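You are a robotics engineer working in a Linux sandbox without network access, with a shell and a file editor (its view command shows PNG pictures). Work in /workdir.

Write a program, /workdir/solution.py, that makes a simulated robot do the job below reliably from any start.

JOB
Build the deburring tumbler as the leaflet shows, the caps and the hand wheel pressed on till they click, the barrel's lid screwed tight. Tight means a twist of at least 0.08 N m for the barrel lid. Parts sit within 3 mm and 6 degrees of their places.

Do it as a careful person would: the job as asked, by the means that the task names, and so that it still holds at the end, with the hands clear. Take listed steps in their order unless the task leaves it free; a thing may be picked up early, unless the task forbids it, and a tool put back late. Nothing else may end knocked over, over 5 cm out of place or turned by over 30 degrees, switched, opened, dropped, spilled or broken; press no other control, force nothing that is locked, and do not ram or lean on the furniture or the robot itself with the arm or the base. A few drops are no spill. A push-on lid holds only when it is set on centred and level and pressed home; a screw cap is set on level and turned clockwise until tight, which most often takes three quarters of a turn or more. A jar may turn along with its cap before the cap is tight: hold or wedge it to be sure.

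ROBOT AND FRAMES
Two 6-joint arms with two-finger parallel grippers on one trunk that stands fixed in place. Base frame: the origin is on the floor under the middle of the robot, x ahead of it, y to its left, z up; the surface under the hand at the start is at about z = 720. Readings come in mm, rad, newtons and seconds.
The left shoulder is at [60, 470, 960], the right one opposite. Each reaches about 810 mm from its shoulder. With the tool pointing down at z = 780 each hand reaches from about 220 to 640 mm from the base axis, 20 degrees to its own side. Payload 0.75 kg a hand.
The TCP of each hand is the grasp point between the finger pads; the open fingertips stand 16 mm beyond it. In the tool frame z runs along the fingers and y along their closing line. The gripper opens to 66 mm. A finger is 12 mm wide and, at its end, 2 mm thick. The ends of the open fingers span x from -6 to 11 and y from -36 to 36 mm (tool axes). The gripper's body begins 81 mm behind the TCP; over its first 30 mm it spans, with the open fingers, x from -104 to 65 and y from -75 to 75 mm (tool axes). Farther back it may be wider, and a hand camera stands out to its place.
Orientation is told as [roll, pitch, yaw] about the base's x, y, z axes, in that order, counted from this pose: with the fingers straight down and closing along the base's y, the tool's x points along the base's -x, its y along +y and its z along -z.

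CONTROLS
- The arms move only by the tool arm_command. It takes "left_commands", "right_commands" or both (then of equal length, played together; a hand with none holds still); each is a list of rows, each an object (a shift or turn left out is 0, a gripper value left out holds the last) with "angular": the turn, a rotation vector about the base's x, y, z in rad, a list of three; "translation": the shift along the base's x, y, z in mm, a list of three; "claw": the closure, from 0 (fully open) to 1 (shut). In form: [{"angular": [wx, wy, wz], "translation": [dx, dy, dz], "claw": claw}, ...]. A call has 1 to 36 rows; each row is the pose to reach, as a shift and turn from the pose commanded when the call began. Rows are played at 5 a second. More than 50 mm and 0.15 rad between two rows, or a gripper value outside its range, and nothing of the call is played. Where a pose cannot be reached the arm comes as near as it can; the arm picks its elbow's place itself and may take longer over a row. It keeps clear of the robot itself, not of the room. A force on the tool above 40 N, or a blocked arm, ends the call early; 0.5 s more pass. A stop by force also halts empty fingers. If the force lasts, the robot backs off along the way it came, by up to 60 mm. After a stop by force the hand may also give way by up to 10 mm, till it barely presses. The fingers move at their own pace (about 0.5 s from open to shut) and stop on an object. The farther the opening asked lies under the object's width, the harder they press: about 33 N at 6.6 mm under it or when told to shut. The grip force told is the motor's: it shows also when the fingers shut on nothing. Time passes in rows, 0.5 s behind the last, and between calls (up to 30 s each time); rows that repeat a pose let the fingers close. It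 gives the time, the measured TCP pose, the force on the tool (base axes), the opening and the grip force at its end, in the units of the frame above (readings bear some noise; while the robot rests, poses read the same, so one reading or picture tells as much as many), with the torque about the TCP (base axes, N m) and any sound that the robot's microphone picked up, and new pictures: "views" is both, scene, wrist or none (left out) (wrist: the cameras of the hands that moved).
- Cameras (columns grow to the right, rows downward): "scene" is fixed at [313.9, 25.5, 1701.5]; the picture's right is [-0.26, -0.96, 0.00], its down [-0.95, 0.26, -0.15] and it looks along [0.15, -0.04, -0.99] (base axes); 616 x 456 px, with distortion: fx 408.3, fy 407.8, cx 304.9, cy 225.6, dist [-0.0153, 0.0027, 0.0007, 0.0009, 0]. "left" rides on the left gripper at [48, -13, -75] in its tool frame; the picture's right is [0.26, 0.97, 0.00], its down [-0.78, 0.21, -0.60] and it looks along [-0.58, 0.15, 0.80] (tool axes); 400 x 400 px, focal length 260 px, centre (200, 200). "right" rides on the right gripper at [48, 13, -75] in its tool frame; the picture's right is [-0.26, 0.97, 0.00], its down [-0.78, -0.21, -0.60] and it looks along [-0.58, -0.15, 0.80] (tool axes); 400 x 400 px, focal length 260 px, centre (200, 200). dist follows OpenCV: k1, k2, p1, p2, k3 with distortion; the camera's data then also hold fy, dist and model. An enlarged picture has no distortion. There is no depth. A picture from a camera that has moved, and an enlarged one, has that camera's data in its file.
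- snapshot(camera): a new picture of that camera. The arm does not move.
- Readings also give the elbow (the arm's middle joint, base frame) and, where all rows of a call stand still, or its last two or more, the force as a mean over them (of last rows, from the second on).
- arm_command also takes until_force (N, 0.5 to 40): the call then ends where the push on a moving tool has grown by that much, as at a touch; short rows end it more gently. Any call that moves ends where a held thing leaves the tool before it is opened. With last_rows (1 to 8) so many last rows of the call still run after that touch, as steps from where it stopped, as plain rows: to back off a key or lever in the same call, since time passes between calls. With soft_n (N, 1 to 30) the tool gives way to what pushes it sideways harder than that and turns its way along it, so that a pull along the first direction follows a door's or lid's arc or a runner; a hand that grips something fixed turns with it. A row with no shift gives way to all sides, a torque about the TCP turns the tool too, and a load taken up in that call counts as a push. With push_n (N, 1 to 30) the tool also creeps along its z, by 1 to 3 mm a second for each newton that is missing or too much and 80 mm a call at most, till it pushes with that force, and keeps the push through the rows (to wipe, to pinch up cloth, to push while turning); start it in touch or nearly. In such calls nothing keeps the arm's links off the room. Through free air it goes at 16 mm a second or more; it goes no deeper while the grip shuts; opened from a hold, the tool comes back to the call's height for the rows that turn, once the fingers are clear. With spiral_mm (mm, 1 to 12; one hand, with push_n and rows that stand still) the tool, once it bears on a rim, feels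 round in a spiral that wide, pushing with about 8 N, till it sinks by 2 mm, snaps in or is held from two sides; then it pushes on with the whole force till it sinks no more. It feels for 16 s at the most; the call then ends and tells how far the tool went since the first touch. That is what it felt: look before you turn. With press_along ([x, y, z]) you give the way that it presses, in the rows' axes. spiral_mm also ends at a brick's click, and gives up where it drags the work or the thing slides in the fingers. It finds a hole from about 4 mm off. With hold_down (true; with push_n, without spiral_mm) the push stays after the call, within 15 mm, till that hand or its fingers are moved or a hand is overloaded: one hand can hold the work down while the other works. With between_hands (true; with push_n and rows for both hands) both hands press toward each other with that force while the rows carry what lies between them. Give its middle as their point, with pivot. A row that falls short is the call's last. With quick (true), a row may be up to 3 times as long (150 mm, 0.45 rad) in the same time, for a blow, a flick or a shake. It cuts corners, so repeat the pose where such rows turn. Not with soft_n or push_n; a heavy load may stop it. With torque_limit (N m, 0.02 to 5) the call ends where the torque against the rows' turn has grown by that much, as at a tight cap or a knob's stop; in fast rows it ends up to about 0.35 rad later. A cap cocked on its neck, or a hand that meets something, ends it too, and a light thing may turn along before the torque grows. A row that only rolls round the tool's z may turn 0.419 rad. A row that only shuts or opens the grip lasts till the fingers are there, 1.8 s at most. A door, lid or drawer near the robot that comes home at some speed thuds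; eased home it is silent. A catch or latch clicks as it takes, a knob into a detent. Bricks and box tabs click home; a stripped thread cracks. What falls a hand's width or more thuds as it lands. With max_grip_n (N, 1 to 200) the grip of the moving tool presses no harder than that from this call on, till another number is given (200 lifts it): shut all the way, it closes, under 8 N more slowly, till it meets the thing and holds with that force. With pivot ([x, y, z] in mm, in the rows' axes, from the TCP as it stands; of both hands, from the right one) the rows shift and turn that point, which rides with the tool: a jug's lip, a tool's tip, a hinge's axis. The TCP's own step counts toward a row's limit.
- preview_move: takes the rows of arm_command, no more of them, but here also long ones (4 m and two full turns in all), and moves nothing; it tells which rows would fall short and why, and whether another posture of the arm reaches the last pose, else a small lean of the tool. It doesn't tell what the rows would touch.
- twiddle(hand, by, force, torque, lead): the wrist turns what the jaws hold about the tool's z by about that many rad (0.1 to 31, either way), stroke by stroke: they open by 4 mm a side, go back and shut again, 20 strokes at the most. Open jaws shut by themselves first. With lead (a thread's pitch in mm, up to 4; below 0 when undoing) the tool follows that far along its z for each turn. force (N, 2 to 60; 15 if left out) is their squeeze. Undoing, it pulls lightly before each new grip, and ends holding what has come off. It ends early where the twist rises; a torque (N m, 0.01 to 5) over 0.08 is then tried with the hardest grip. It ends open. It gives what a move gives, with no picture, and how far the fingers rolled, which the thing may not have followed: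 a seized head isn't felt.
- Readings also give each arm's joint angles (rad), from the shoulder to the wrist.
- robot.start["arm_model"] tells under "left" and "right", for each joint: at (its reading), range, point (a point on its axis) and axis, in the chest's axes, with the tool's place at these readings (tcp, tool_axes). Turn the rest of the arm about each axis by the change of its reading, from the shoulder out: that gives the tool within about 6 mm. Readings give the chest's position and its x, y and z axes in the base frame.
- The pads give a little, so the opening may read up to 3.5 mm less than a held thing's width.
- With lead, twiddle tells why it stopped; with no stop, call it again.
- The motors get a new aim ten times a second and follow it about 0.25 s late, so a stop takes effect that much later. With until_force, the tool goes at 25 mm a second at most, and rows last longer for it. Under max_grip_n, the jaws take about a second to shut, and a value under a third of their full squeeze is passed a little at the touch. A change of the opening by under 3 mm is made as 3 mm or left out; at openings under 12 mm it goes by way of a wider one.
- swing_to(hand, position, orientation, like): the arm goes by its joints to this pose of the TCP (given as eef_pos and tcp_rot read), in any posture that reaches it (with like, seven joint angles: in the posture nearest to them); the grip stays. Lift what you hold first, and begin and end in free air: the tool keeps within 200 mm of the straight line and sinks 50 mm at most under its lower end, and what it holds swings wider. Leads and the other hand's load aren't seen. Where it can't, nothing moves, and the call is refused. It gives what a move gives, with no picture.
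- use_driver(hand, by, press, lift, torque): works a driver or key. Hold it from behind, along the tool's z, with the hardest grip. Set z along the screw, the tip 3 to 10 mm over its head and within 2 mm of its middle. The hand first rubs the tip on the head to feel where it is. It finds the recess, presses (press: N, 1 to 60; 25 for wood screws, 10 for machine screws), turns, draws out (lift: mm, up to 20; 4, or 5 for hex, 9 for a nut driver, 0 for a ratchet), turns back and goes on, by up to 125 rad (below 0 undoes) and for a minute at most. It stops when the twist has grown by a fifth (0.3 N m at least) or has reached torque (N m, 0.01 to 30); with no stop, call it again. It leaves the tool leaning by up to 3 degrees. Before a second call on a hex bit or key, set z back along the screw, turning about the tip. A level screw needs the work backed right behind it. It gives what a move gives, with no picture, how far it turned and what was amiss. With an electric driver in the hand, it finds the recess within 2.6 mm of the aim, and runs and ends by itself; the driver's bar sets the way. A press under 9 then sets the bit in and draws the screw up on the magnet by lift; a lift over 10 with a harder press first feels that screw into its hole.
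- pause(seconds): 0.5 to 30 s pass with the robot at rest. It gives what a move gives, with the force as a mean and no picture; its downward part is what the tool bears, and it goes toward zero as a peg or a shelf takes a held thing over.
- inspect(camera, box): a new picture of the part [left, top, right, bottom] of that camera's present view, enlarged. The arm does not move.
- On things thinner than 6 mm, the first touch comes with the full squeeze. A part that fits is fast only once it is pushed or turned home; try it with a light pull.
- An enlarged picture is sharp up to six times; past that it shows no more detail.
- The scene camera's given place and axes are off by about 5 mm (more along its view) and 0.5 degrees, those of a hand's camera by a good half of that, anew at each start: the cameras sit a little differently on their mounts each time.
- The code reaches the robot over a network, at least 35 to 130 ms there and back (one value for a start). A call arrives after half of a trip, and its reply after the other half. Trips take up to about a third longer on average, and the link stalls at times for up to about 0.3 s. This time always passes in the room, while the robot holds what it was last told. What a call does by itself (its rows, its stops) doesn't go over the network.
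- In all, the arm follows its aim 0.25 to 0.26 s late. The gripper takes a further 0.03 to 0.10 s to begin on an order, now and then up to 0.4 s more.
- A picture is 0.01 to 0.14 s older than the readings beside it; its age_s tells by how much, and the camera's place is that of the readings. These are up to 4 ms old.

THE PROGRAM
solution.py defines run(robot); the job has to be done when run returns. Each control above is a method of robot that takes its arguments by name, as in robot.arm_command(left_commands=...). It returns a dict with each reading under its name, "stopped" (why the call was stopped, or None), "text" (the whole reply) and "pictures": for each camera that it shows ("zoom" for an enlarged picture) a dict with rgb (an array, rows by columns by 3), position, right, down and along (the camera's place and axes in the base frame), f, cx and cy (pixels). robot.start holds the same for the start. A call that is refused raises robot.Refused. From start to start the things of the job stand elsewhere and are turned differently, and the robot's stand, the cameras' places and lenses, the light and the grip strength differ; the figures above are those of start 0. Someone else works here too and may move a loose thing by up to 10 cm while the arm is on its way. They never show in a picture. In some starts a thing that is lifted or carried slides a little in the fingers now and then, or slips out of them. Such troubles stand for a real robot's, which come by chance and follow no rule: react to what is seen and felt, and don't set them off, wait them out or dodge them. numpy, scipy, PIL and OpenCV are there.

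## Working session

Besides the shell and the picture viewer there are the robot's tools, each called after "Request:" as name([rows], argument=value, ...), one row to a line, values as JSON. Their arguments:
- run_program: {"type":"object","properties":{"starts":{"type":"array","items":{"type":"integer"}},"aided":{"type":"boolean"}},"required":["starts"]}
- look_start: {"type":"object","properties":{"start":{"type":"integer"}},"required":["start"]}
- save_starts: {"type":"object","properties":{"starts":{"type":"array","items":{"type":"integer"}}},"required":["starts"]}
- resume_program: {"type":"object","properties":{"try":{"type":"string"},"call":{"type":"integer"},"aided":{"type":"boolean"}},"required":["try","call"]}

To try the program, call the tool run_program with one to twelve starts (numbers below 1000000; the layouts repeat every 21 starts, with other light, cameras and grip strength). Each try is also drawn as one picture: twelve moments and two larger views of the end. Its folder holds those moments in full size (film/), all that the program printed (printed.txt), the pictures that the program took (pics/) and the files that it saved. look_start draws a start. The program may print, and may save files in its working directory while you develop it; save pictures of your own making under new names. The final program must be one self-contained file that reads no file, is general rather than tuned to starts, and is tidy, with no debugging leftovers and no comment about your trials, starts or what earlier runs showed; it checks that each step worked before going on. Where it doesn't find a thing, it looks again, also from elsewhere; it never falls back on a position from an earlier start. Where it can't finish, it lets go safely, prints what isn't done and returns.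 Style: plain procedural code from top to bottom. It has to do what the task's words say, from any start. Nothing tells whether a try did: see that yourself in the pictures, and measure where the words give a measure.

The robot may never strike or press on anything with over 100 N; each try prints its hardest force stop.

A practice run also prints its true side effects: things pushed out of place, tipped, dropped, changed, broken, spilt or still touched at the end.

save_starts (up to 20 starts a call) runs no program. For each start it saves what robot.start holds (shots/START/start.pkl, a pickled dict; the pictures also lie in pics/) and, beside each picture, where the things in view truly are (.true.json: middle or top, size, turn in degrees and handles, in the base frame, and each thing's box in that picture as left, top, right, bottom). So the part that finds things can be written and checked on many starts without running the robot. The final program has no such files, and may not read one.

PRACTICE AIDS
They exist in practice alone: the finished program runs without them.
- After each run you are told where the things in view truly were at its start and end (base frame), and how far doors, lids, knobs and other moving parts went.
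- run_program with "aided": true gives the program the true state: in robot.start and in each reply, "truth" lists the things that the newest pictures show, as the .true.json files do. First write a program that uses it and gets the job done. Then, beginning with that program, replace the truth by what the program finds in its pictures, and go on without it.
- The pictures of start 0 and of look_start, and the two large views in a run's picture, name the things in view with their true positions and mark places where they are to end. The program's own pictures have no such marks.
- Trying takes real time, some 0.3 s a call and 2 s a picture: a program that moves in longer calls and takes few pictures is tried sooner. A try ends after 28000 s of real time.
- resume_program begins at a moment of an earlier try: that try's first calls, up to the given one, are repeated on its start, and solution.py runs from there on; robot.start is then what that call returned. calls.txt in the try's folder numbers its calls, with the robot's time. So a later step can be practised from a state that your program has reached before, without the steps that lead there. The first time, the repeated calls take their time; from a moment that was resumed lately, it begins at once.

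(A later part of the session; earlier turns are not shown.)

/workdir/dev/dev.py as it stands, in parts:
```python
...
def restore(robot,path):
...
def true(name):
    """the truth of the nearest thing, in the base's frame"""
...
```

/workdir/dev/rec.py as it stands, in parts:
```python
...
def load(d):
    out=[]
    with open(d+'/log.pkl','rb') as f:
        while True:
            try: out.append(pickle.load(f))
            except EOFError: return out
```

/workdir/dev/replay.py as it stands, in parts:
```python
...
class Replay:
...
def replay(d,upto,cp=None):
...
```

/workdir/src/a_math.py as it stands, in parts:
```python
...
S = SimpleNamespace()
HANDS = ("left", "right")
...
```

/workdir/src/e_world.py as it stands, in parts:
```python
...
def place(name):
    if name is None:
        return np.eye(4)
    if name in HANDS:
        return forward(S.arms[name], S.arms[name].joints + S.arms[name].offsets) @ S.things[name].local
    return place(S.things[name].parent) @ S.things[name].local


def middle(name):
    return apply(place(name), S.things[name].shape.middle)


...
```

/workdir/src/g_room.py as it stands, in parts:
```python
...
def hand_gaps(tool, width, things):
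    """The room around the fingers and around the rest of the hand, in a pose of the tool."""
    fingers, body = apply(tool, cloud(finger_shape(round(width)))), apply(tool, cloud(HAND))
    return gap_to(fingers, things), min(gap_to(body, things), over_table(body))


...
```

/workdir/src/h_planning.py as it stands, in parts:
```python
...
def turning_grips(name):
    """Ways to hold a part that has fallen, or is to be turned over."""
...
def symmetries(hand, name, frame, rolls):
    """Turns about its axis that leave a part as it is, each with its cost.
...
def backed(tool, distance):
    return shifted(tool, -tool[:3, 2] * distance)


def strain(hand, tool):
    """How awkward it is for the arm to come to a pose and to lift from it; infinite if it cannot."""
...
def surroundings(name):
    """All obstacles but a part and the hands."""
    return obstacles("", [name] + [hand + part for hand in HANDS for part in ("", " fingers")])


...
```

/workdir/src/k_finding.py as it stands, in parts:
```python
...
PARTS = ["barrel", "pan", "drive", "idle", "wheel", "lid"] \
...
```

```bash
cd /workdir && cat dev/load.py | head -40; cat exp/res.py; sed -n 425,455p runs/061_start252/dev.txt | cut -c1-260; cat src/f_motion.py
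```

```text
import glob
for _f in sorted(glob.glob('/workdir/src/*.py'))+['/workdir/dev/dev.py']: exec(compile(open(_f).read(),_f,'exec'))
from pics import loadpic
from mont import mont
S.balance={k:np.ones(3,np.float32) for k in('left','right','scene')}
S.robot=None
def runpics(d):
    L=rec.load(d);fs=sorted(glob.glob(d+'/pics/*.png'));groups={}
    for f in fs: groups.setdefault(f.split('/')[-1].split('_')[0],[]).append(f[:-4])
    groups=[groups[k] for k in sorted(groups,key=int)]
    i=0;state={}
    for n,name,kw,r in L:
        state=dict(state,**{k:v for k,v in r.items() if k!='pictures'})
        if r['pictures']:
            for c in r['pictures']:
                f=[f for f in groups[i] if f.endswith(c)][0]
                yield n,(kw['camera'] if c=='zoom' else c),c=='zoom',f,state
            i+=1
def set_up(robot):
    import glob
    best=None
    for p in CPS:
        d=pickle.load(open(p,'rb'))[1]
        e=norm(np.array(d['readings']['right_joint angles'])-robot.start['right_joint angles'])+abs(d['readings']['clock']-robot.start['clock'])*1e-3
        if best is None or e<best[0]: best=e,p
    restore(robot,best[1]);take_readings(robot.start);say('restored',best)
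    after_restore()
def after_restore():
    if 'lid' in S.fitted:
        for t in steps_left():
            n=[n for n in PARTS if kind(n)==t.part and n not in S.fitted][0]
            S.things[n].shape=SHAPES[t.part];S.fitted[n]=t;fix_in_place(n)
[559]   obs scene 1633 cap 4 0.83 [ 0.41  0.33  0.13 -0.39  0.83  0.3 ] sd [0.49 0.43 0.78 0.51 0.51 0.51]
[559] in place cap 4 0.834263755641922 0.21 [-72.51 -20.95  47.14  -0.31  -0.85   0.31]
[559]   obs scene 1633 cap 2 0.87 [ 0.3   0.17  0.12 -0.25  0.08  0.02] sd [0.48 0.44 0.77 0.51 0.51 0.51]
[559] in place cap 2 0.8678161746664012 0.13 [-72.32  21.09  47.12   0.12  -0.23   0.02]
[560]   obs scene 2895 lid 0.89 [ 0.01 -0.   -0.02  0.    0.   -0.  ] sd [0.3  0.18 0.66 0.09 0.1  0.21]
[564]   obs right 259 base 0.56 [-0.37  0.51  0.51  0.04  0.09 -0.05] sd [0.84 1.01 0.9  0.26 0.26 0.29]
[565] track barrel 2 0.63 [np.float64(0.54), np.float64(0.46), np.float64(0.62), np.float64(0.59), np.float64(0.46), np.float64(0.49), np.float64(0.57), np.float64(0.44), np.float64(0.53), np.float64(0.45)]
[565] track barrel 2 1.01 [np.float64(1.56), np.float64(1.59), np.float64(1.6), np.float64(1.53), np.float64(1.6), np.float64(1.61), np.float64(1.31), np.float64(1.31), np.float64(1.61), np.float64(1.58)]
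[565] tracked barrel 1.61 [-125.88   39.41   27.97  -57.96  -75.82  -57.96] TRUE tumbler barrel [-139.3   85.6   28. ] yaw 59.0 tilt 90 base [491.0, -110.0, 730.0] -135.0
[565] survey [('barrel', '[-125.88   39.41   27.97  -57.96  -75.82  -57.96]'), ('lid', '[  98.53  157.98   -0.02    0.01   -0.02 -128.83]')]
[565] checkpoint 12barrel_565
[565] TROUBLE no grip takes the barrel to its place
[569]   obs scene 1633 base 0.61 [ 0.02 -0.04 -0.09  0.02 -0.    0.02] sd [0.75 0.71 0.6  0.08 0.1  0.41]
[570]   obs scene 1633 wheel 0.68 [ 0.49  0.94  0.08  0.03 -0.03  0.16] sd [0.52 0.5  0.72 0.51 0.51 0.51]
[570] in place wheel 0.6786908353234009 0.34 [ 90.01 -21.29  47.38  -0.13  90.04   0.13]
[570]   obs scene 1633 cap 1 0.86 [-0.32  0.46 -0.34  3.19  2.12  0.65] sd [0.47 0.44 0.77 0.51 0.51 0.51]
[570] in place cap 1 0.8568041481490044 0.64 [ 71.9  -21.56  46.67  -3.75   0.79   0.65]
[570]   obs scene 1633 cap 3 0.89 [ 0.38  0.35  0.11 -0.53 -0.32  0.03] sd [0.48 0.43 0.77 0.51 0.51 0.51]
[570] in place cap 3 0.8932651363632634 0.18 [71.49 21.03 47.11  0.6  -0.15  0.03]
[570]   obs scene 1633 cap 4 0.83 [ 0.41  0.35  0.14 -0.41  0.8   0.3 ] sd [0.48 0.43 0.73 0.51 0.51 0.51]
[570] in place cap 4 0.8339902709272367 0.21 [-72.53 -20.96  47.15  -0.29  -0.85   0.3 ]
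[570]   obs scene 1633 cap 2 0.86 [ 0.3   0.18  0.13 -0.28  0.07 -0.  ] sd [0.47 0.44 0.73 0.51 0.51 0.51]
[570] in place cap 2 0.8616307202126721 0.13 [-72.34  21.09  47.13   0.14  -0.24  -0.  ]
[571]   obs scene 2895 lid 0.9 [ 0.01 -0.   -0.02  0.    0.   -0.  ] sd [0.28 0.18 0.61 0.08 0.09 0.21]
[575]   obs right 259 base 0.54 [-0.07  0.74  0.65  0.04  0.09 -0.14] sd [0.84 1.   0.9  0.26 0.26 0.29]
[576] track barrel 2 0.66 [np.float64(0.54), np.float64(0.44), np.float64(0.6), np.float64(0.63), np.float64(0.63), np.float64(0.62), np.float64(0.57), np.float64(0.62), np.float64(0.62), np.float64(0.55)]
[576] track barrel 2 1.03 [np.float64(1.6), np.float64(1.53), np.float64(1.6), np.float64(1.6), np.float64(1.6), np.float64(1.56), np.float64(1.29), np.float64(1.61), np.float64(1.53), np.float64(1.6)]
[576] tracked barrel 1.61 [-125.81   39.51   27.96  -58.02  -75.79  -58.02] TRUE tumbler barrel [-139.3   85.6   28. ] yaw 59.0 tilt 90 base [491.0, -110.0, 730.0] -135.0
[576] survey [('barrel', '[-125.81   39.51   27.96  -58.02  -75.79  -58.02]'), ('lid', '[  98.55  158.     -0.02    0.01   -0.02 -128.83]')]
[576] checkpoint 12barrel_576
[576] TROUBLE no grip takes the barrel to its place

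# ---------------------------------------------------------------- moving
# A joint moves only when its aim leads it by its friction's worth, so each aim is set ahead by that much.

STIFFNESS = np.array([72.0, 195.0, 175.0, 40.0, 42.0, 20.0])


def slack(arm, joints):
    """The middle and the half width of the range of leads under which each joint stands still."""
    tool, axes, points = chain(arm, joints)
    wrist, tip = np.cross(axes, points[4] - points)[:, 2], np.cross(axes, tool[:3, 3] - points)[:, 2]
    sag = (wrist * [0, 23.0, 21.1, 0, 0, 0] + tip * [0, 17.6, 7.9, 43.7, 18.8, 0]) * 1e-6
    return sag, np.array([2.7, 2.75, 10.3, 2.2, 2.7, 1.9]) * 1e-3 + abs(sag) * [0, 0.57, -0.53, 0, 0, 0]


def at_rest(arm, joints):
    """The aim under which the joints stay, pressing on nothing."""
    return joints + slack(arm, joints)[0]


def joints_for(hand, target, near=None):
    """The readings at which the hand truly is at the target."""
    arm = S.arms[hand]
    flange = target @ inverse(S.things[hand].local)
    near = (arm.joints if near is None else near) + arm.offsets
    joints = posture(arm, flange, near, 603.0, -0.02)
    if joints is None:
        raise Trouble(f"the {hand} arm cannot reach {np.round(target[:3, 3])}")
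    return refine(arm, flange, joints, near[3]) - arm.offsets


def cut_short(hand, reply):
    return reply["stopped"] or (hand + " hand out of reach" in reply["text"] and "out of reach")


def command(aims, claw=None, **options):
    """Plays a list of joint aims for each hand that is given."""
    for hand, path in aims.items():
        start = forward(S.arms[hand], S.arms[hand].aim)
        steps = [difference(forward(S.arms[hand], joints), start) for joints in path]
        options[hand + "_commands"] = [dict(translation=step[:3].tolist(), angular=step[3:].tolist(),
                                            **({} if claw is None else {"claw": claw})) for step in steps]
    reply = take_readings(S.robot.arm_command(**options))
    for hand, path in aims.items():
        arm = S.arms[hand]
        arm.aim = path[-1]
        if cut_short(hand, reply):
            arm.aim, arm.wish, arm.bias, arm.in_step = at_rest(arm, arm.joints), arm.joints, np.zeros(6), False
    return reply


def take_aim(hand):
    """Makes the commanded pose known again, in free air."""
    arm = S.arms[hand]
    if not arm.in_step:
        arm.aim = at_rest(arm, arm.joints)
        aim = forward(arm, arm.aim)
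        take_readings(S.robot.swing_to(hand=hand, position=aim[:3, 3].tolist(), like=S.readings[hand + "_joint angles"],
                                       orientation=Rotation.from_matrix(aim[:3, :3] @ FLIP).as_euler("xyz").tolist()))
        arm.in_step = True


def lead(hand, path, start):
    """The aims under which the joints follow a path."""
    arm = S.arms[hand]
    centre, band = slack(arm, start)
    share, aims = np.clip((arm.aim - arm.bias - start - centre) / band, -1, 1), []
    for last, joints in zip([start, *path], path):
        centre, band = slack(arm, joints)
        share = np.clip(share + (joints - last) / 0.0012, -1, 1)
        aims.append(joints + centre + share * band)
    return aims


def paced(hand, path, pace):
    """Points along a joint path, one for each row, that start and stop gently."""
    poses = [forward(S.arms[hand], joints) for joints in path]
    steps = np.array([difference(b, a) for a, b in zip(poses, poses[1:])])
    rows = np.r_[0, np.cumsum(np.max([np.linalg.norm(steps[:, :3], axis=1) / pace,
                                      np.linalg.norm(steps[:, 3:], axis=1) / min(0.1, pace / 150),
                                      abs(np.diff(path, axis=0)).max(1) / 0.15], axis=0) + 1e-6)]
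    count = int(np.ceil(rows[-1])) + 2
    speed = np.minimum(1.0, np.minimum(np.arange(count) + 1, count - np.arange(count)) / 3)
    marks = np.cumsum(speed) / speed.sum() * rows[-1]
    return np.array([np.interp(marks, rows, column) for column in np.transpose(path)]).T


def divided(arm, aims):
    """The aims, with more between those that lie too far apart for one row."""
    result = [arm.aim]
    for aim in aims:
        step = difference(forward(arm, aim), forward(arm, result[-1]))
        result += list(np.linspace(result[-1], aim, int(max(norm(step[:3]) / 45, norm(step[3:]) / 0.13)) + 2)[1:])
    return result[1:]


def follow(hand, path, pace=30.0, claw=None, bias=np.zeros(6)):
    """Moves along a joint path, at about pace mm a row.  The bias is a further lead, which makes a force."""
    arm = S.arms[hand]
    aims = lead(hand, paced(hand, path, pace), path[0])
    aims = divided(arm, aims + np.linspace(arm.bias, bias, 4)[np.minimum(np.arange(len(aims)) + 1, 3)])
    arm.wish, arm.bias = path[-1], bias
    for part in np.array_split(aims, (len(aims) + 35) // 36):
        reason = cut_short(hand, command({hand: part}, claw))
        if reason:
            raise Trouble(f"the {hand} arm did not get there: {reason}")


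def straight(hand, start, targets):
    """A joint path that takes the tool along lines from one pose to the next."""
    path = [start]
    for target in targets:
        now = forward(S.arms[hand], path[-1] + S.arms[hand].offsets) @ S.things[hand].local
        step = difference(target, now)
        count = int(max(norm(step[:3]) / 20, norm(step[3:]) / 0.08)) + 1
        for share in np.arange(1, count + 1) / count:
            path.append(joints_for(hand, nudged(now, step * share), path[-1]))
    return path


def move(hand, target, pace=15.0, claw=None):
    follow(hand, straight(hand, S.arms[hand].joints, [target]), pace, claw)


def bias_for(arm, force, point):
    """The lead that makes the hand push with a force (N) at a point."""
    return jacobian(arm, arm.joints + arm.offsets, point)[:3].T @ force / 1000 / STIFFNESS


def press(hand, targets, force, point, pace=1.5):
    """Goes through poses while pushing."""
    follow(hand, straight(hand, S.arms[hand].wish, targets), pace, bias=bias_for(S.arms[hand], force, point))


def relax(hand):
    """Stops pressing, and stays."""
    arm = S.arms[hand]
    rest = at_rest(arm, arm.joints)
    command({hand: np.linspace(arm.aim, rest, int(abs(rest - arm.aim).sum() / 0.06) + 3)[1:]})
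    arm.wish, arm.bias = arm.joints, np.zeros(6)


def trim(hand, target, tolerance=(1.0, 1.0, 1.5), tries=5):
    """Corrects the hand's pose in small steps, each time moving only the joints that are off."""
    arm = S.arms[hand]
    extra = np.zeros(6)
    for _ in range(tries):
        miss = difference(target, place(hand))
        if np.all(abs(miss[:3]) < tolerance) and norm(miss[3:]) < 0.7 * DEG:
            return
        before, (centre, band) = arm.joints, slack(arm, arm.joints)
        slope = jacobian(arm, arm.joints) / np.r_[np.broadcast_to(tolerance, 3), [0.6 * DEG] * 3][:, None]
        wanted, chosen = miss / np.r_[np.broadcast_to(tolerance, 3), [0.6 * DEG] * 3], np.ones(6, bool)
        for _ in range(6):
            step = np.zeros(6)
            step[chosen] = np.linalg.solve(slope[:, chosen].T @ slope[:, chosen] + 400 * np.eye(chosen.sum()),
                                           slope[:, chosen].T @ wanted)
            least = np.where(chosen, abs(step), 1).argmin()
            if abs(step[least]) > 0.002 or chosen.sum() == 1:
                break
            chosen[least] = False
        command({hand: [before + step + centre + np.sign(step) * (band + extra)]})
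        arm.wish = arm.joints
        extra = np.where(chosen & (abs(arm.joints - before) < 0.3 * abs(step)), extra + 0.002, 0)


def set_claw(hand, width):
    command({hand: [S.arms[hand].aim]}, float(np.clip(1 - width / 66, 0, 1)))


def shut(hand, width, force=200):
    """Shuts the fingers on something that is about so wide."""
    command({hand: [S.arms[hand].aim]}, 1.0, max_grip_n=force)
    if S.arms[hand].width > width + 2.5:
        command({hand: [S.arms[hand].aim] * 4}, 1.0)
    if not width - 6 < S.arms[hand].width < width + 2.5:
        raise Trouble(f"the {hand} fingers stopped at {S.arms[hand].width} mm, not at about {width}")
```

```bash
cd /workdir && cat > /tmp/t1.py <<'EOF'
exec(open('/workdir/dev/replay.py').read())
d='runs/061_start252'
r=Replay(d,554)
restore(r,d+'/cp_12barrel_554.pkl')
name='barrel'
print(place(name).round(2), middle(name))
print([ (n, middle(n).round()) for n in S.things if S.things[n].shape and n not in PARTS])
G=turning_grips(name)
print(len(G))
import collections
for hand in HANDS:
    for g in G:
        res=[]
        for ch,c in symmetries(hand,name,place(name),(0,10,-10,20,-20)):
            tool=place(name)@ch@g.approach
            st=strain(hand,tool)
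            if st<np.inf:
                things=surroundings(name)
                gaps=np.min([hand_gaps(backed(tool, back), g.opening, things) for back in (0, 20, 40)], axis=0)
                res.append((round(st,1),gaps.round(1),tool[:3,2].round(2)))
        if res: print(hand,g.cost,res[:2])
EOF
python3 /tmp/t1.py 2>&1 | cut -c1-300 | head -50; cat src/g_room.py
```

```text
[[ -0.    -0.49   0.87 609.71]
 [  0.    -0.87  -0.49 -43.82]
 [  1.    -0.     0.   747.05]
 [  0.     0.     0.     1.  ]] [651.82 -67.47 747.05]
[('left', array([ 349.,  429., 1098.])), ('left fingers', array([325., 429., 980.])), ('right', array([ 349., -428., 1096.])), ('right fingers', array([ 326., -428.,  978.])), ('base', array([ 493., -106.,  729.])), ('leaflet', array([ 720., -318.,  852.])), ('rest', array([ 632., -165.,  730.]))]
70

# ---------------------------------------------------------------- keeping clear of things

def cloud(shape):
    """Points all over a shape's surface."""
    if not hasattr(shape, "cloud"):
        points, gap = [], float(np.clip(shape.radius / 12, 3, 9))
        for body in shape.bodies:
            for a, b, c in body[ConvexHull(body).simplices]:
                count = int(max(norm(b - a), norm(c - a), norm(c - b)) / gap) + 1
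                u, v = np.nonzero(np.add.outer(np.arange(count + 1), np.arange(count + 1)) <= count)
                points.append(a + np.outer(u, b - a) / count + np.outer(v, c - a) / count)
        points = np.vstack(points)
        shape.cloud = np.vstack([points[np.unique(np.round(points / gap), axis=0, return_index=True)[1]], *shape.bodies])
    return shape.cloud


def carrier(name):
    while name is not None and name not in HANDS:
        name = S.things[name].parent
    return name


def obstacles(hand, ignore=()):
    """Shape, inverse pose and middle of everything that does not move with this hand."""
    return [(thing.shape, inverse(place(name)), middle(name)) for name, thing in S.things.items()
            if thing.shape and carrier(name) != hand and name not in ignore] + [S.trunk]


def gap_to(points, things, most=40.0):
    """How near the points come to the things, up to a limit."""
    low, high = points.min(0), points.max(0)
    for shape, back, centre in things:
        if norm(centre - np.clip(centre, low, high)) < shape.radius + most:
            near = points[((points - centre) ** 2).sum(1) < (shape.radius + max(most, 0)) ** 2]
            if len(near):
                local = apply(back, near)
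                most = min([most] + [(local @ planes[:, :3].T + planes[:, 3]).max(1).min() for planes in shape.solids])
    return float(most)


def over_table(points):
    """How far the points keep above the table, or beyond its near edge."""
    local = apply(inverse(place("edge")), points)
    return np.maximum(local[:, 2], -local[:, 1] - 8).min()


def hand_gaps(tool, width, things):
    """The room around the fingers and around the rest of the hand, in a pose of the tool."""
    fingers, body = apply(tool, cloud(finger_shape(round(width)))), apply(tool, cloud(HAND))
    return gap_to(fingers, things), min(gap_to(body, things), over_table(body))


def load_of(hand):
    return [name for name, thing in S.things.items() if thing.shape and carrier(name) == hand and name != hand
            and name != hand + " fingers"]


def travel(hand, target, claw=None, pace=30.0):
    """Goes to a pose in free air, on the lowest arc that keeps clear of everything."""
    take_aim(hand)
    arm = S.arms[hand]
    goal = joints_for(hand, target, np.zeros(6))
    points = np.vstack([cloud(HAND), cloud(finger_shape(round(arm.width))), cloud(finger_shape(66))]
                       + [apply(inverse(place(hand)) @ place(name), cloud(S.things[name].shape)) for name in load_of(hand)])
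    things = obstacles(hand)

    def room(joints):
        moved = apply(forward(arm, joints + arm.offsets), points)
        return min(gap_to(moved, things, 30), over_table(moved))

    shares = np.linspace(0, 1, 25)
    onward = np.clip((shares - 0.08) / 0.84, 0, 1)
    needed = np.minimum(22, np.minimum(room(arm.joints) + shares * 100, room(goal) + (1 - shares) * 100) - 3)
    best = None
    for lift in (0, 0.05, 0.1, 0.16, 0.24, 0.34):
        path = arm.joints + np.outer(onward if lift else shares, goal - arm.joints)
        path[:, 1] -= lift * np.sqrt(np.clip(np.minimum(shares, 1 - shares) / 0.25, 0, 1))
        short = max(need - room(joints) for joints, need in zip(path[1:-1], needed[1:-1]))
        if best is None or short < best[0]:
            best = short, path
        if short <= 0:
            break
    if best[0] > 14:
        raise Trouble(f"the {hand} arm has no free way to {np.round(target[:3, 3])}")
    follow(hand, best[1], pace, claw)


def park(hand):
    """Takes a hand out of the way, and out of the scene camera's sight of the table."""
    shoulder = S.arms[hand].shoulder
    target = pose(shoulder + [270, -40 * np.sign(shoulder[1]), 0], aimed(0, 0))
    if norm(place(hand)[:3, 3] - target[:3, 3]) > 40:
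        travel(hand, target)


def gaze(hand, point, rotation, distance):
    """The tool's pose, with these axes, whose camera looks straight at the point."""
    camera = pose(rotation=rotation) @ S.things[hand + " camera"].local
    return pose(point - camera[:3, 2] * distance - camera[:3, 3], rotation)


def easy_posture(hand, tool, reach=593.0, near=np.zeros(6)):
    """Joints for a pose well within reach, or None."""
    joints = posture(S.arms[hand], tool, near, reach, 0.005)
    return None if joints is None or abs(joints[3]) > 2.2 or joints[2] > 2.62 else joints
```

```bash
cd /workdir && cat tools/moved.py; python3 tools/moved.py 2>&1 | grep -i barrel | tail -40 | cut -c1-200
```

```text
exec(open('/workdir/dev/load.py').read())
SH=[np.array([60,470]),np.array([60,-470])];N=0
for d in sorted(glob.glob('/workdir/runs/0[3-9]*start*')):
    try: L=rec.load(d)
    except Exception: continue
    if len(L)<300 or not L[0][3].get('truth'): continue
    N+=1;st={};prev=None
    for n,name,kw,q in L:
        for k in('left_eef_pos','right_eef_pos','left_grip_width','right_grip_width'):
            if k in q: st[k]=q[k]
        tr=q.get('truth')
        if not tr: continue
        if prev is None: prev={};touch={}
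        for nm in('tumbler barrel','barrel lid','hand wheel','chip pan','drive roller','idle roller','tumbler base','roller rest'):
            t=[x for x in tr if x['name']==nm]
            if not t: continue
            c=np.array(t[0]['centre'])
            if nm in prev and norm(c-prev[nm][0])>15 and abs(c[2]-prev[nm][0][2])<1 and not touch.get(nm) and c[2]<770:
                print(d.split('/')[-1],prev[nm][1],n,nm,prev[nm][0][:2],'->',c[:2],round(norm(c-prev[nm][0])),'dir',round(np.degrees(heading(c-prev[nm][0]))),'dyaw',round(t[0]['yaw']-prev[nm][2]),'reach',[round(norm(c[:2]-s)) for s in SH],'hands',[round(norm(st[h+'_eef_pos']-prev[nm][0])) for h in HANDS])
            prev[nm]=(c,n,t[0]['yaw']);touch[nm]=any(st[h+'_grip_width']<60 and norm(st[h+'_eef_pos']-c)<70 for h in HANDS)
print(N)
036_start4 706 707 tumbler barrel [-111.  800.] -> [-185.  818.] 76 dir 166 dyaw 180 reach [426, 1311] hands [1093, 1313]
037_start26 610 611 tumbler barrel [658.  15.] -> [688. -36.] 59 dir -60 dyaw 0 reach [806, 763] hands [58, 577]
044_start44 398 399 tumbler barrel [611. -21.] -> [660.  31.] 71 dir 47 dyaw 0 reach [743, 782] hands [568, 106]
055_start206 669 670 barrel lid [ 466. -349.] -> [ 424. -321.] 50 dir 146 dyaw -6 reach [871, 393] hands [823, 52]
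055_start206 671 672 barrel lid [ 422. -320.] -> [ 396. -303.] 31 dir 147 dyaw -2 reach [843, 375] hands [789, 69]
055_start212 637 638 barrel lid [393.  -8.] -> [378. -69.] 63 dir -104 dyaw 5 reach [626, 512] hands [55, 491]
055_start212 639 640 barrel lid [378. -70.] -> [ 370. -105.] 36 dir -103 dyaw 2 reach [653, 479] hands [98, 435]
055_start216 94 95 tumbler barrel [649. -44.] -> [ 687. -124.] 89 dir -65 dyaw 3 reach [864, 716] hands [602, 89]
055_start218 518 519 tumbler barrel [614.  -3.] -> [711. -26.] 100 dir -13 dyaw 0 reach [818, 788] hands [554, 273]
056_start225 226 227 tumbler barrel [677.  37.] -> [759. -11.] 95 dir -30 dyaw 2 reach [849, 836] hands [87, 613]
057_start239 605 606 barrel lid [373. -26.] -> [323. -48.] 55 dir -156 dyaw 1 reach [581, 497] hands [50, 466]
057_start243 617 618 tumbler barrel [692. -47.] -> [651. -12.] 54 dir 140 dyaw 1 reach [763, 748] hands [627, 65]
057_start246 633 634 barrel lid [395.  -8.] -> [455.  14.] 64 dir 20 dyaw -1 reach [603, 625] hands [56, 484]
061_start265 537 538 tumbler barrel [667.  21.] -> [739. -40.] 94 dir -40 dyaw -4 reach [849, 804] hands [59, 590]
061_start266 660 661 barrel lid [330. -72.] -> [ 288. -118.] 62 dir -132 dyaw 2 reach [631, 419] hands [50, 423]
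061_start266 662 663 barrel lid [ 287. -120.] -> [ 270. -139.] 25 dir -132 dyaw 0 reach [644, 392] hands [99, 386]
```

```bash
cd /workdir && cat src/b_shapes.py | sed -n 60,144p; cat src/d_arms.py
```

```text
def disc(radius, low, high, weight=1.0):
    """Both rims of a round body."""
    return np.vstack([circle(radius, low, (1, 0), (0, -1), weight), circle(radius, high, (1, 0), (0, 1), weight)])


def block_shape(slot=4.6, floor=33.5):
    edges = [uprights(7.95, 11.95, 0, 46), rectangle([0, 0, 0], 7.95, 11.95, -Z)]
    for side in (-1, 1):
        edges.append(rectangle([0, side * (11.95 + slot) / 2, 45.95], 7.95, (11.95 - slot) / 2, Z))
        edges += [line([end * 7.95, side * slot, floor + slot], [end * 7.95, side * slot, 46], end * X, -side * Y, 0.6)
                  for end in (-1, 1)]
    return make_shape(edges, [corners([-8, -12, 0], [8, 12, floor]), corners([-8, -12, 0], [8, -slot, 46]),
                              corners([-8, slot, 0], [8, 12, 46])], tint="pale", crease=0.5)


def cap_shape(length=10.85, width=14.85, leg=12.25, lip=6.4):
    edges = [rectangle([0, 0, 11.9], length, width, Z), uprights(length, width, 0, 11.9, 0.7)]
    for side in (-1, 1):
        edges += [line([-length, side * width, 0], [length, side * width, 0], side * Y, -Z),
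                  line([side * length, -leg, lip], [side * length, leg, lip], side * X, -Z, 0.6)]
        edges += [line([end * length, side * leg, 0], [end * length, side * leg, lip], end * X, -side * Y, 0.6)
                  for end in (-1, 1)]
    return make_shape(edges, [corners([-11, -15, lip], [11, 15, 12]), corners([-11, -15, 0], [11, -leg, 12]),
                              corners([-11, leg, 0], [11, 15, 12])], tint="orange")


def roller_shape(end):
    """The axis is z, from the short end to the end given."""
    parts = [(9, -46, 46), (12.5, -49, -46), (12.5, 46, 49), (5, -63.3, 63.3), (4, -81, end)]
    edges = [disc(12.5, -49, -46), disc(12.5, 46, 49), disc(5, -63.3, 63.3), disc(4, -81, end, 2.5)]
    tubes = [(9, -46, 46, 0.5), (5, -63.3, -49, 0.4), (5, 49, 63.3, 0.4), (4, -81, -63.3, 0.4), (4, 63.3, end, 0.4)]
    return make_shape(edges, [drum(*part) for part in parts], tubes)


def barrel_shape(wall=82.0, shoulder=85.0, flat=25.0, neck=13.0, top=96.6):
    edges = [circle(28, 0.5, (1, 0), (0, -1)), circle(28, wall, (1, 0), (0.7, 0.7)),
             circle(flat, shoulder, (0.7, 0.7), (0, 1), 0.6), circle(neck, top, (1, 0), (0, 1))]
    return make_shape(edges, [np.vstack([drum(28, 0, wall), drum(flat, 0, shoulder)]), drum(neck, shoulder, top)],
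                      [(28, 1, wall, 1.0), (neck, shoulder, top, 1.0)], "yellow", 0.5)


def wheel_shape(rim=19.4, hub=8.0, under=6.0):
    return make_shape([disc(rim, under, 17.9), circle(hub, 0, (1, 0), (0, -1))], [drum(20, under, 18), drum(hub, 0, under)],
                      [(rim, under, 18, 1.0), (hub, 0, under, 1.0)], "black", 0.3, 0.4)


def lid_shape(rim=16.45, top=13.9):
    return make_shape([disc(rim, 0, top)], [drum(16.5, 0, 14)], [(rim, 0, top, 1.0)], "black", 0.4)


def pan_shape(length=51.3, width=28.1, top=19.4):
    edges = [rectangle([0, 0, top], length, width, Z, inset=4),
             rectangle([0, 0, 0.5], length, width, -Z, weight=0.3, inset=4)]
    return make_shape(edges, tray((length, width), (length - 3, width - 3), 1.5, top), crease=0.1)


@lru_cache(maxsize=None)
def finger_shape(width):
    """Both fingers in the tool's frame."""
    edges, bodies = [], []
    for side in (-1, 1):
        spots = np.array([[-1.3, 0, 16], [9.17, 0.31, 16], [-24.3, 6.22, -50], [17.81, 21.99, -30], [9.17, 0, 16],
                          [-1.3, 0.5, 16], [-12, 22, -30], [32, 6, -46], [20, 26, -50], [-14, 26, -50]])
        spots[:, 1] = side * (spots[:, 1] + width / 2 + 0.14)
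        bodies.append(spots)
        edges += [line(spots[0], spots[4], -side * Y, Z), line(spots[0], spots[2], -side * Y, -X),
                  line(spots[1], spots[3], X, side * Y)]
    return make_shape(edges, bodies)


HAND = make_shape([], [corners([-22, -60, -73], [24, 60, -50]), corners([-24, -76, -97], [26, 76, -73]),
                       corners([-106, -26, -137], [-24, 26, -95]), corners([47, -22, -93], [66, 22, -71]),
                       corners([-32, -30, -220], [28, 30, -97])])
SOCKETS = [(-72.0, 21.0), (-72.0, -21.0), (72.0, 21.0), (72.0, -21.0)]
BASE = make_shape(
    [rectangle([0, 0, 20], 87.9, 55.9, Z), rectangle([0, 0, 0], 88, 56, -Z, weight=0.3), uprights(87.9, 55.9, 0, 20),
     rectangle([0, 0, 20], 52.7, 29.7, Z, -1, inset=4)]
    + [rectangle([x, y, 20], 8.55, 12.55, Z, -1, inset=1.5) for x, y in SOCKETS],
    tray((88, 56), (52.7, 29.7), 10, 20), tint="blue")
REST = make_shape([], [corners([x - 5, -45, 0], [x + 5, 45, 22]) for x in (-57, 57)] + [corners([-62, -45, 0], [62, 45, 3])])
TRUNK = make_shape([], [corners([-150, -560, -400], [177, 560, -130])])
LEAFLET = make_shape([], [np.array([[x, y, z] for x in (-210, 210) for y, z in ((0, 0), (150, 265), (193, 0))], float)])
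SHAPES = {"base": BASE, "pan": pan_shape(), "block": block_shape(), "drive": roller_shape(103),
          "idle": roller_shape(81), "cap": cap_shape(), "wheel": wheel_shape(), "barrel": barrel_shape(),
          "lid": lid_shape()}

# ---------------------------------------------------------------- the arms' geometry

JOINTS = [0, 1, 3, 4, 5, 6]
FLIP = np.diag([-1.0, 1.0, -1.0])


def chain(arm, joints):
    """The tool's pose, and each joint's axis and a point on it."""
    motion, axes, points = np.eye(4), np.empty((6, 3)), np.empty((6, 3))
    for i in range(6):
        axes[i], points[i] = motion[:3, :3] @ arm.axes[i], apply(motion, arm.points[i])
        rotation = turn(arm.axes[i] * joints[i])
        motion = motion @ pose(arm.points[i] - rotation @ arm.points[i], rotation)
    return motion @ arm.tool, axes, points


def forward(arm, joints):
    return chain(arm, joints)[0]


def jacobian(arm, joints, pivot=None):
    tool, axes, points = chain(arm, joints)
    return np.vstack([np.cross(axes, (tool[:3, 3] if pivot is None else pivot) - points).T, axes.T])


def make_arm(model, chest):
    at = np.array(model["at"])[JOINTS]
    axes = Rotation.from_matrix(np.array(model["tool_axes"]).T).as_matrix()
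    arm = SimpleNamespace(axes=unit(np.array(model["axis"])[JOINTS]) @ chest[:3, :3].T,
                          points=apply(chest, np.array(model["point"])[JOINTS]), tool=chest @ pose(model["tcp"], axes),
                          limits=np.array(model["range"])[JOINTS], joints=at, offsets=np.zeros(6),
                          aim=at, wish=at, bias=np.zeros(6), in_step=False)
    arm.tool, arm.axes, arm.points = chain(arm, -at)
    arm.shoulder = arm.points[1]
    arm.upper, arm.lower = arm.points[2] - arm.points[1], arm.points[4] - arm.points[2]
    arm.wrist = apply(inverse(arm.tool), arm.points[4])
    return arm


def refine(arm, target, joints, roll=None):
    """The joints near the given ones that bring the tool to the target.

    Where the wrist is nearly straight, the forearm stays near the given roll and the tool's axes give way.
    """
    weights = np.array([1, 1, 1, 30, 30, 30])
    keep = np.diag([0, 0, 0, 0 if roll is None else 3.0, 0, 0])
    for _ in range(12):
        slope = jacobian(arm, joints) * weights[:, None]
        miss = difference(target, forward(arm, joints)) * weights
        step = np.linalg.solve(slope.T @ slope + keep + 0.1 * np.eye(6), slope.T @ miss + keep @ ((roll or 0) - joints))
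        joints = joints + step * min(1.0, 0.4 / (abs(step).max() + 1e-9))
        if abs(step).max() < 2e-5:
            break
    return joints


def posture(arm, target, near, reach, margin):
    """Joints that bring the tool to the target with the elbow up, or None."""
    way = apply(target, arm.wrist) - arm.shoulder
    span, flat, upper, lower = norm(way), norm(way[:2]), norm(arm.upper), norm(arm.lower)
    if not 200 < span < min(reach, upper + lower):
        return None
    rise = np.arctan2(way[2], flat) + np.arccos((upper ** 2 + span ** 2 - lower ** 2) / (2 * upper * span))
    fall = np.arctan2(way[2] - upper * np.sin(rise), flat - upper * np.cos(rise))
    ahead = np.cross(arm.axes[1], Z)
    second = np.arctan2(arm.upper[2], arm.upper @ ahead) - rise
    third = wrap(np.arctan2(arm.lower[2], arm.lower @ ahead) - fall - second)
    joints = np.array([wrap(heading(way) - heading(ahead)) * arm.axes[0, 2], second, third, 0, 0, 0])
    tool, axes, _ = chain(arm, joints)
    frame = np.c_[axes[3], axes[4], np.cross(axes[3], axes[4])]
    m = frame.T @ target[:3, :3] @ tool[:3, :3].T @ frame
    roll, bend, spin = np.arctan2(m[1, 0], -m[2, 0]), np.arccos(np.clip(m[0, 0], -1, 1)), np.arctan2(m[0, 1], m[0, 2])
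    if abs(wrap(roll - near[3])) > np.pi / 2:
        roll, bend, spin = wrap(roll + np.pi), -bend, wrap(spin + np.pi)
    joints[3:] = roll, bend, spin
    if np.any(joints - arm.offsets < arm.limits[:, 0] + margin) or np.any(joints - arm.offsets > arm.limits[:, 1] - margin):
        return None
    return joints


def aimed(azimuth, tilt, spin=0.0):
    """The tool's axes: fingers down, swung outward by tilt, facing along azimuth, spun about the fingers."""
    return turn(Z * azimuth) @ turn(-Y * tilt) @ FLIP @ turn(Z * spin)


def bearing(hand, point):
    return heading(point - S.arms[hand].shoulder)
```

```bash
cd /workdir && ls runs/061_start265/film runs/061_start265/cp_12* ; grep -n '"rest"' src/*.py | cut -c1-220; python3 tools/moved.py 2>&1 | tail -1; python3 - <<'EOF'
import json,glob,numpy as np
for d in sorted(glob.glob('/workdir/shots/*'),key=lambda s:int(s.split('/')[-1]))[:21]:
    f=glob.glob(d+'/pics/*scene.true.json')
    if not f: continue
    T=json.load(open(f[0]));T=T if isinstance(T,list) else T.get('things',T)
    o=[]
    for t in T:
        if t['name'] in('roller rest','tumbler barrel','tumbler base') or 'leaflet' in t['name']:
            o.append((t['name'][-6:],np.round(t.get('centre',t.get('middle',[0,0,0]))[:2]).astype(int).tolist(),round(t.get('yaw',0))))
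    print(d.split('/')[-1],o)
EOF
```

```text
runs/061_start265/cp_12barrel_536.pkl
runs/061_start265/cp_12barrel_549.pkl
runs/061_start265/cp_12barrel_555.pkl
runs/061_start265/cp_12barrel_561.pkl
runs/061_start265/cp_12barrel_567.pkl
runs/061_start265/cp_12barrel_573.pkl

runs/061_start265/film:
00_0s.png
01_30s.png
02_51s.png
03_81s.png
04_123s.png
05_175s.png
06_223s.png
07_314s.png
08_441s.png
09_579s.png
10_642s.png
11_738s.png
src/k_finding.py:216:                    if thing.shape and name not in ("rest", camera)]
src/k_finding.py:232:    if "rest" not in S.things and set(ROLLERS) <= set(loose_parts()):
src/k_finding.py:235:        settle("rest", "table", rest, np.zeros(6), REST)
src/k_finding.py:384:             and (KINDS[kind(other)][0] in family if other in PARTS else other != "rest" or part not in ROLLERS)]
98
0 [('barrel', [656, -2], 37), ('r base', [491, -110], -135), ('eaflet', [710, -328], -135)]
1 [('barrel', [628, 3], 65), ('eaflet', [669, -332], -137), ('r base', [491, -110], -135)]
2 [('barrel', [611, -21], 23), ('r base', [491, -110], -135), ('eaflet', [710, -328], -135)]
3 [('barrel', [668, -62], 80), ('r base', [491, -110], -135), ('r rest', [608, -196], -132)]
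4 [('barrel', [634, 6], 60), ('r base', [491, -110], -135), ('eaflet', [703, -325], -136)]
5 [('barrel', [658, 15], 77), ('r base', [491, -110], -135), ('r rest', [612, -174], -133)]
6 [('barrel', [649, -44], 34), ('r base', [491, -110], -135), ('r rest', [592, -204], -130)]
7 [('barrel', [662, -75], 22), ('r base', [491, -110], -135), ('r rest', [589, -206], -121)]
8 [('barrel', [614, -3], 31), ('r base', [491, -110], -135), ('r rest', [633, -138], -133)]
9 [('barrel', [648, 40], 35), ('r base', [491, -110], -135), ('r rest', [627, -147], -139)]
10 [('barrel', [666, 59], 63), ('r base', [491, -110], -135), ('eaflet', [710, -328], -135)]
11 [('barrel', [642, -56], 16), ('r base', [491, -110], -135), ('r rest', [594, -205], -126)]
12 [('barrel', [692, -47], 76), ('r base', [491, -110], -135), ('r rest', [579, -200], -138)]
13 [('barrel', [667, 22], 27), ('r base', [491, -110], -135), ('eaflet', [710, -328], -135)]
14 [('barrel', [622, -43], 39), ('r rest', [564, -216], -129), ('r base', [491, -110], -135)]
15 [('barrel', [677, 37], 36), ('r base', [491, -110], -135), ('r rest', [646, -144], -120)]
16 [('barrel', [604, -3], 53), ('r rest', [558, -214], -139), ('eaflet', [691, -339], -135)]
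17 [('barrel', [636, 11], 45), ('r base', [491, -110], -135)]
18 [('barrel', [646, 36], 49), ('r rest', [559, -237], -149), ('r base', [491, -110], -135)]
19 [('barrel', [650, -119], 59), ('r rest', [563, -230], -134), ('r base', [491, -110], -135)]
43 [('barrel', [628, 3], 65), ('r base', [491, -110], -135), ('eaflet', [669, -332], -137)]
```

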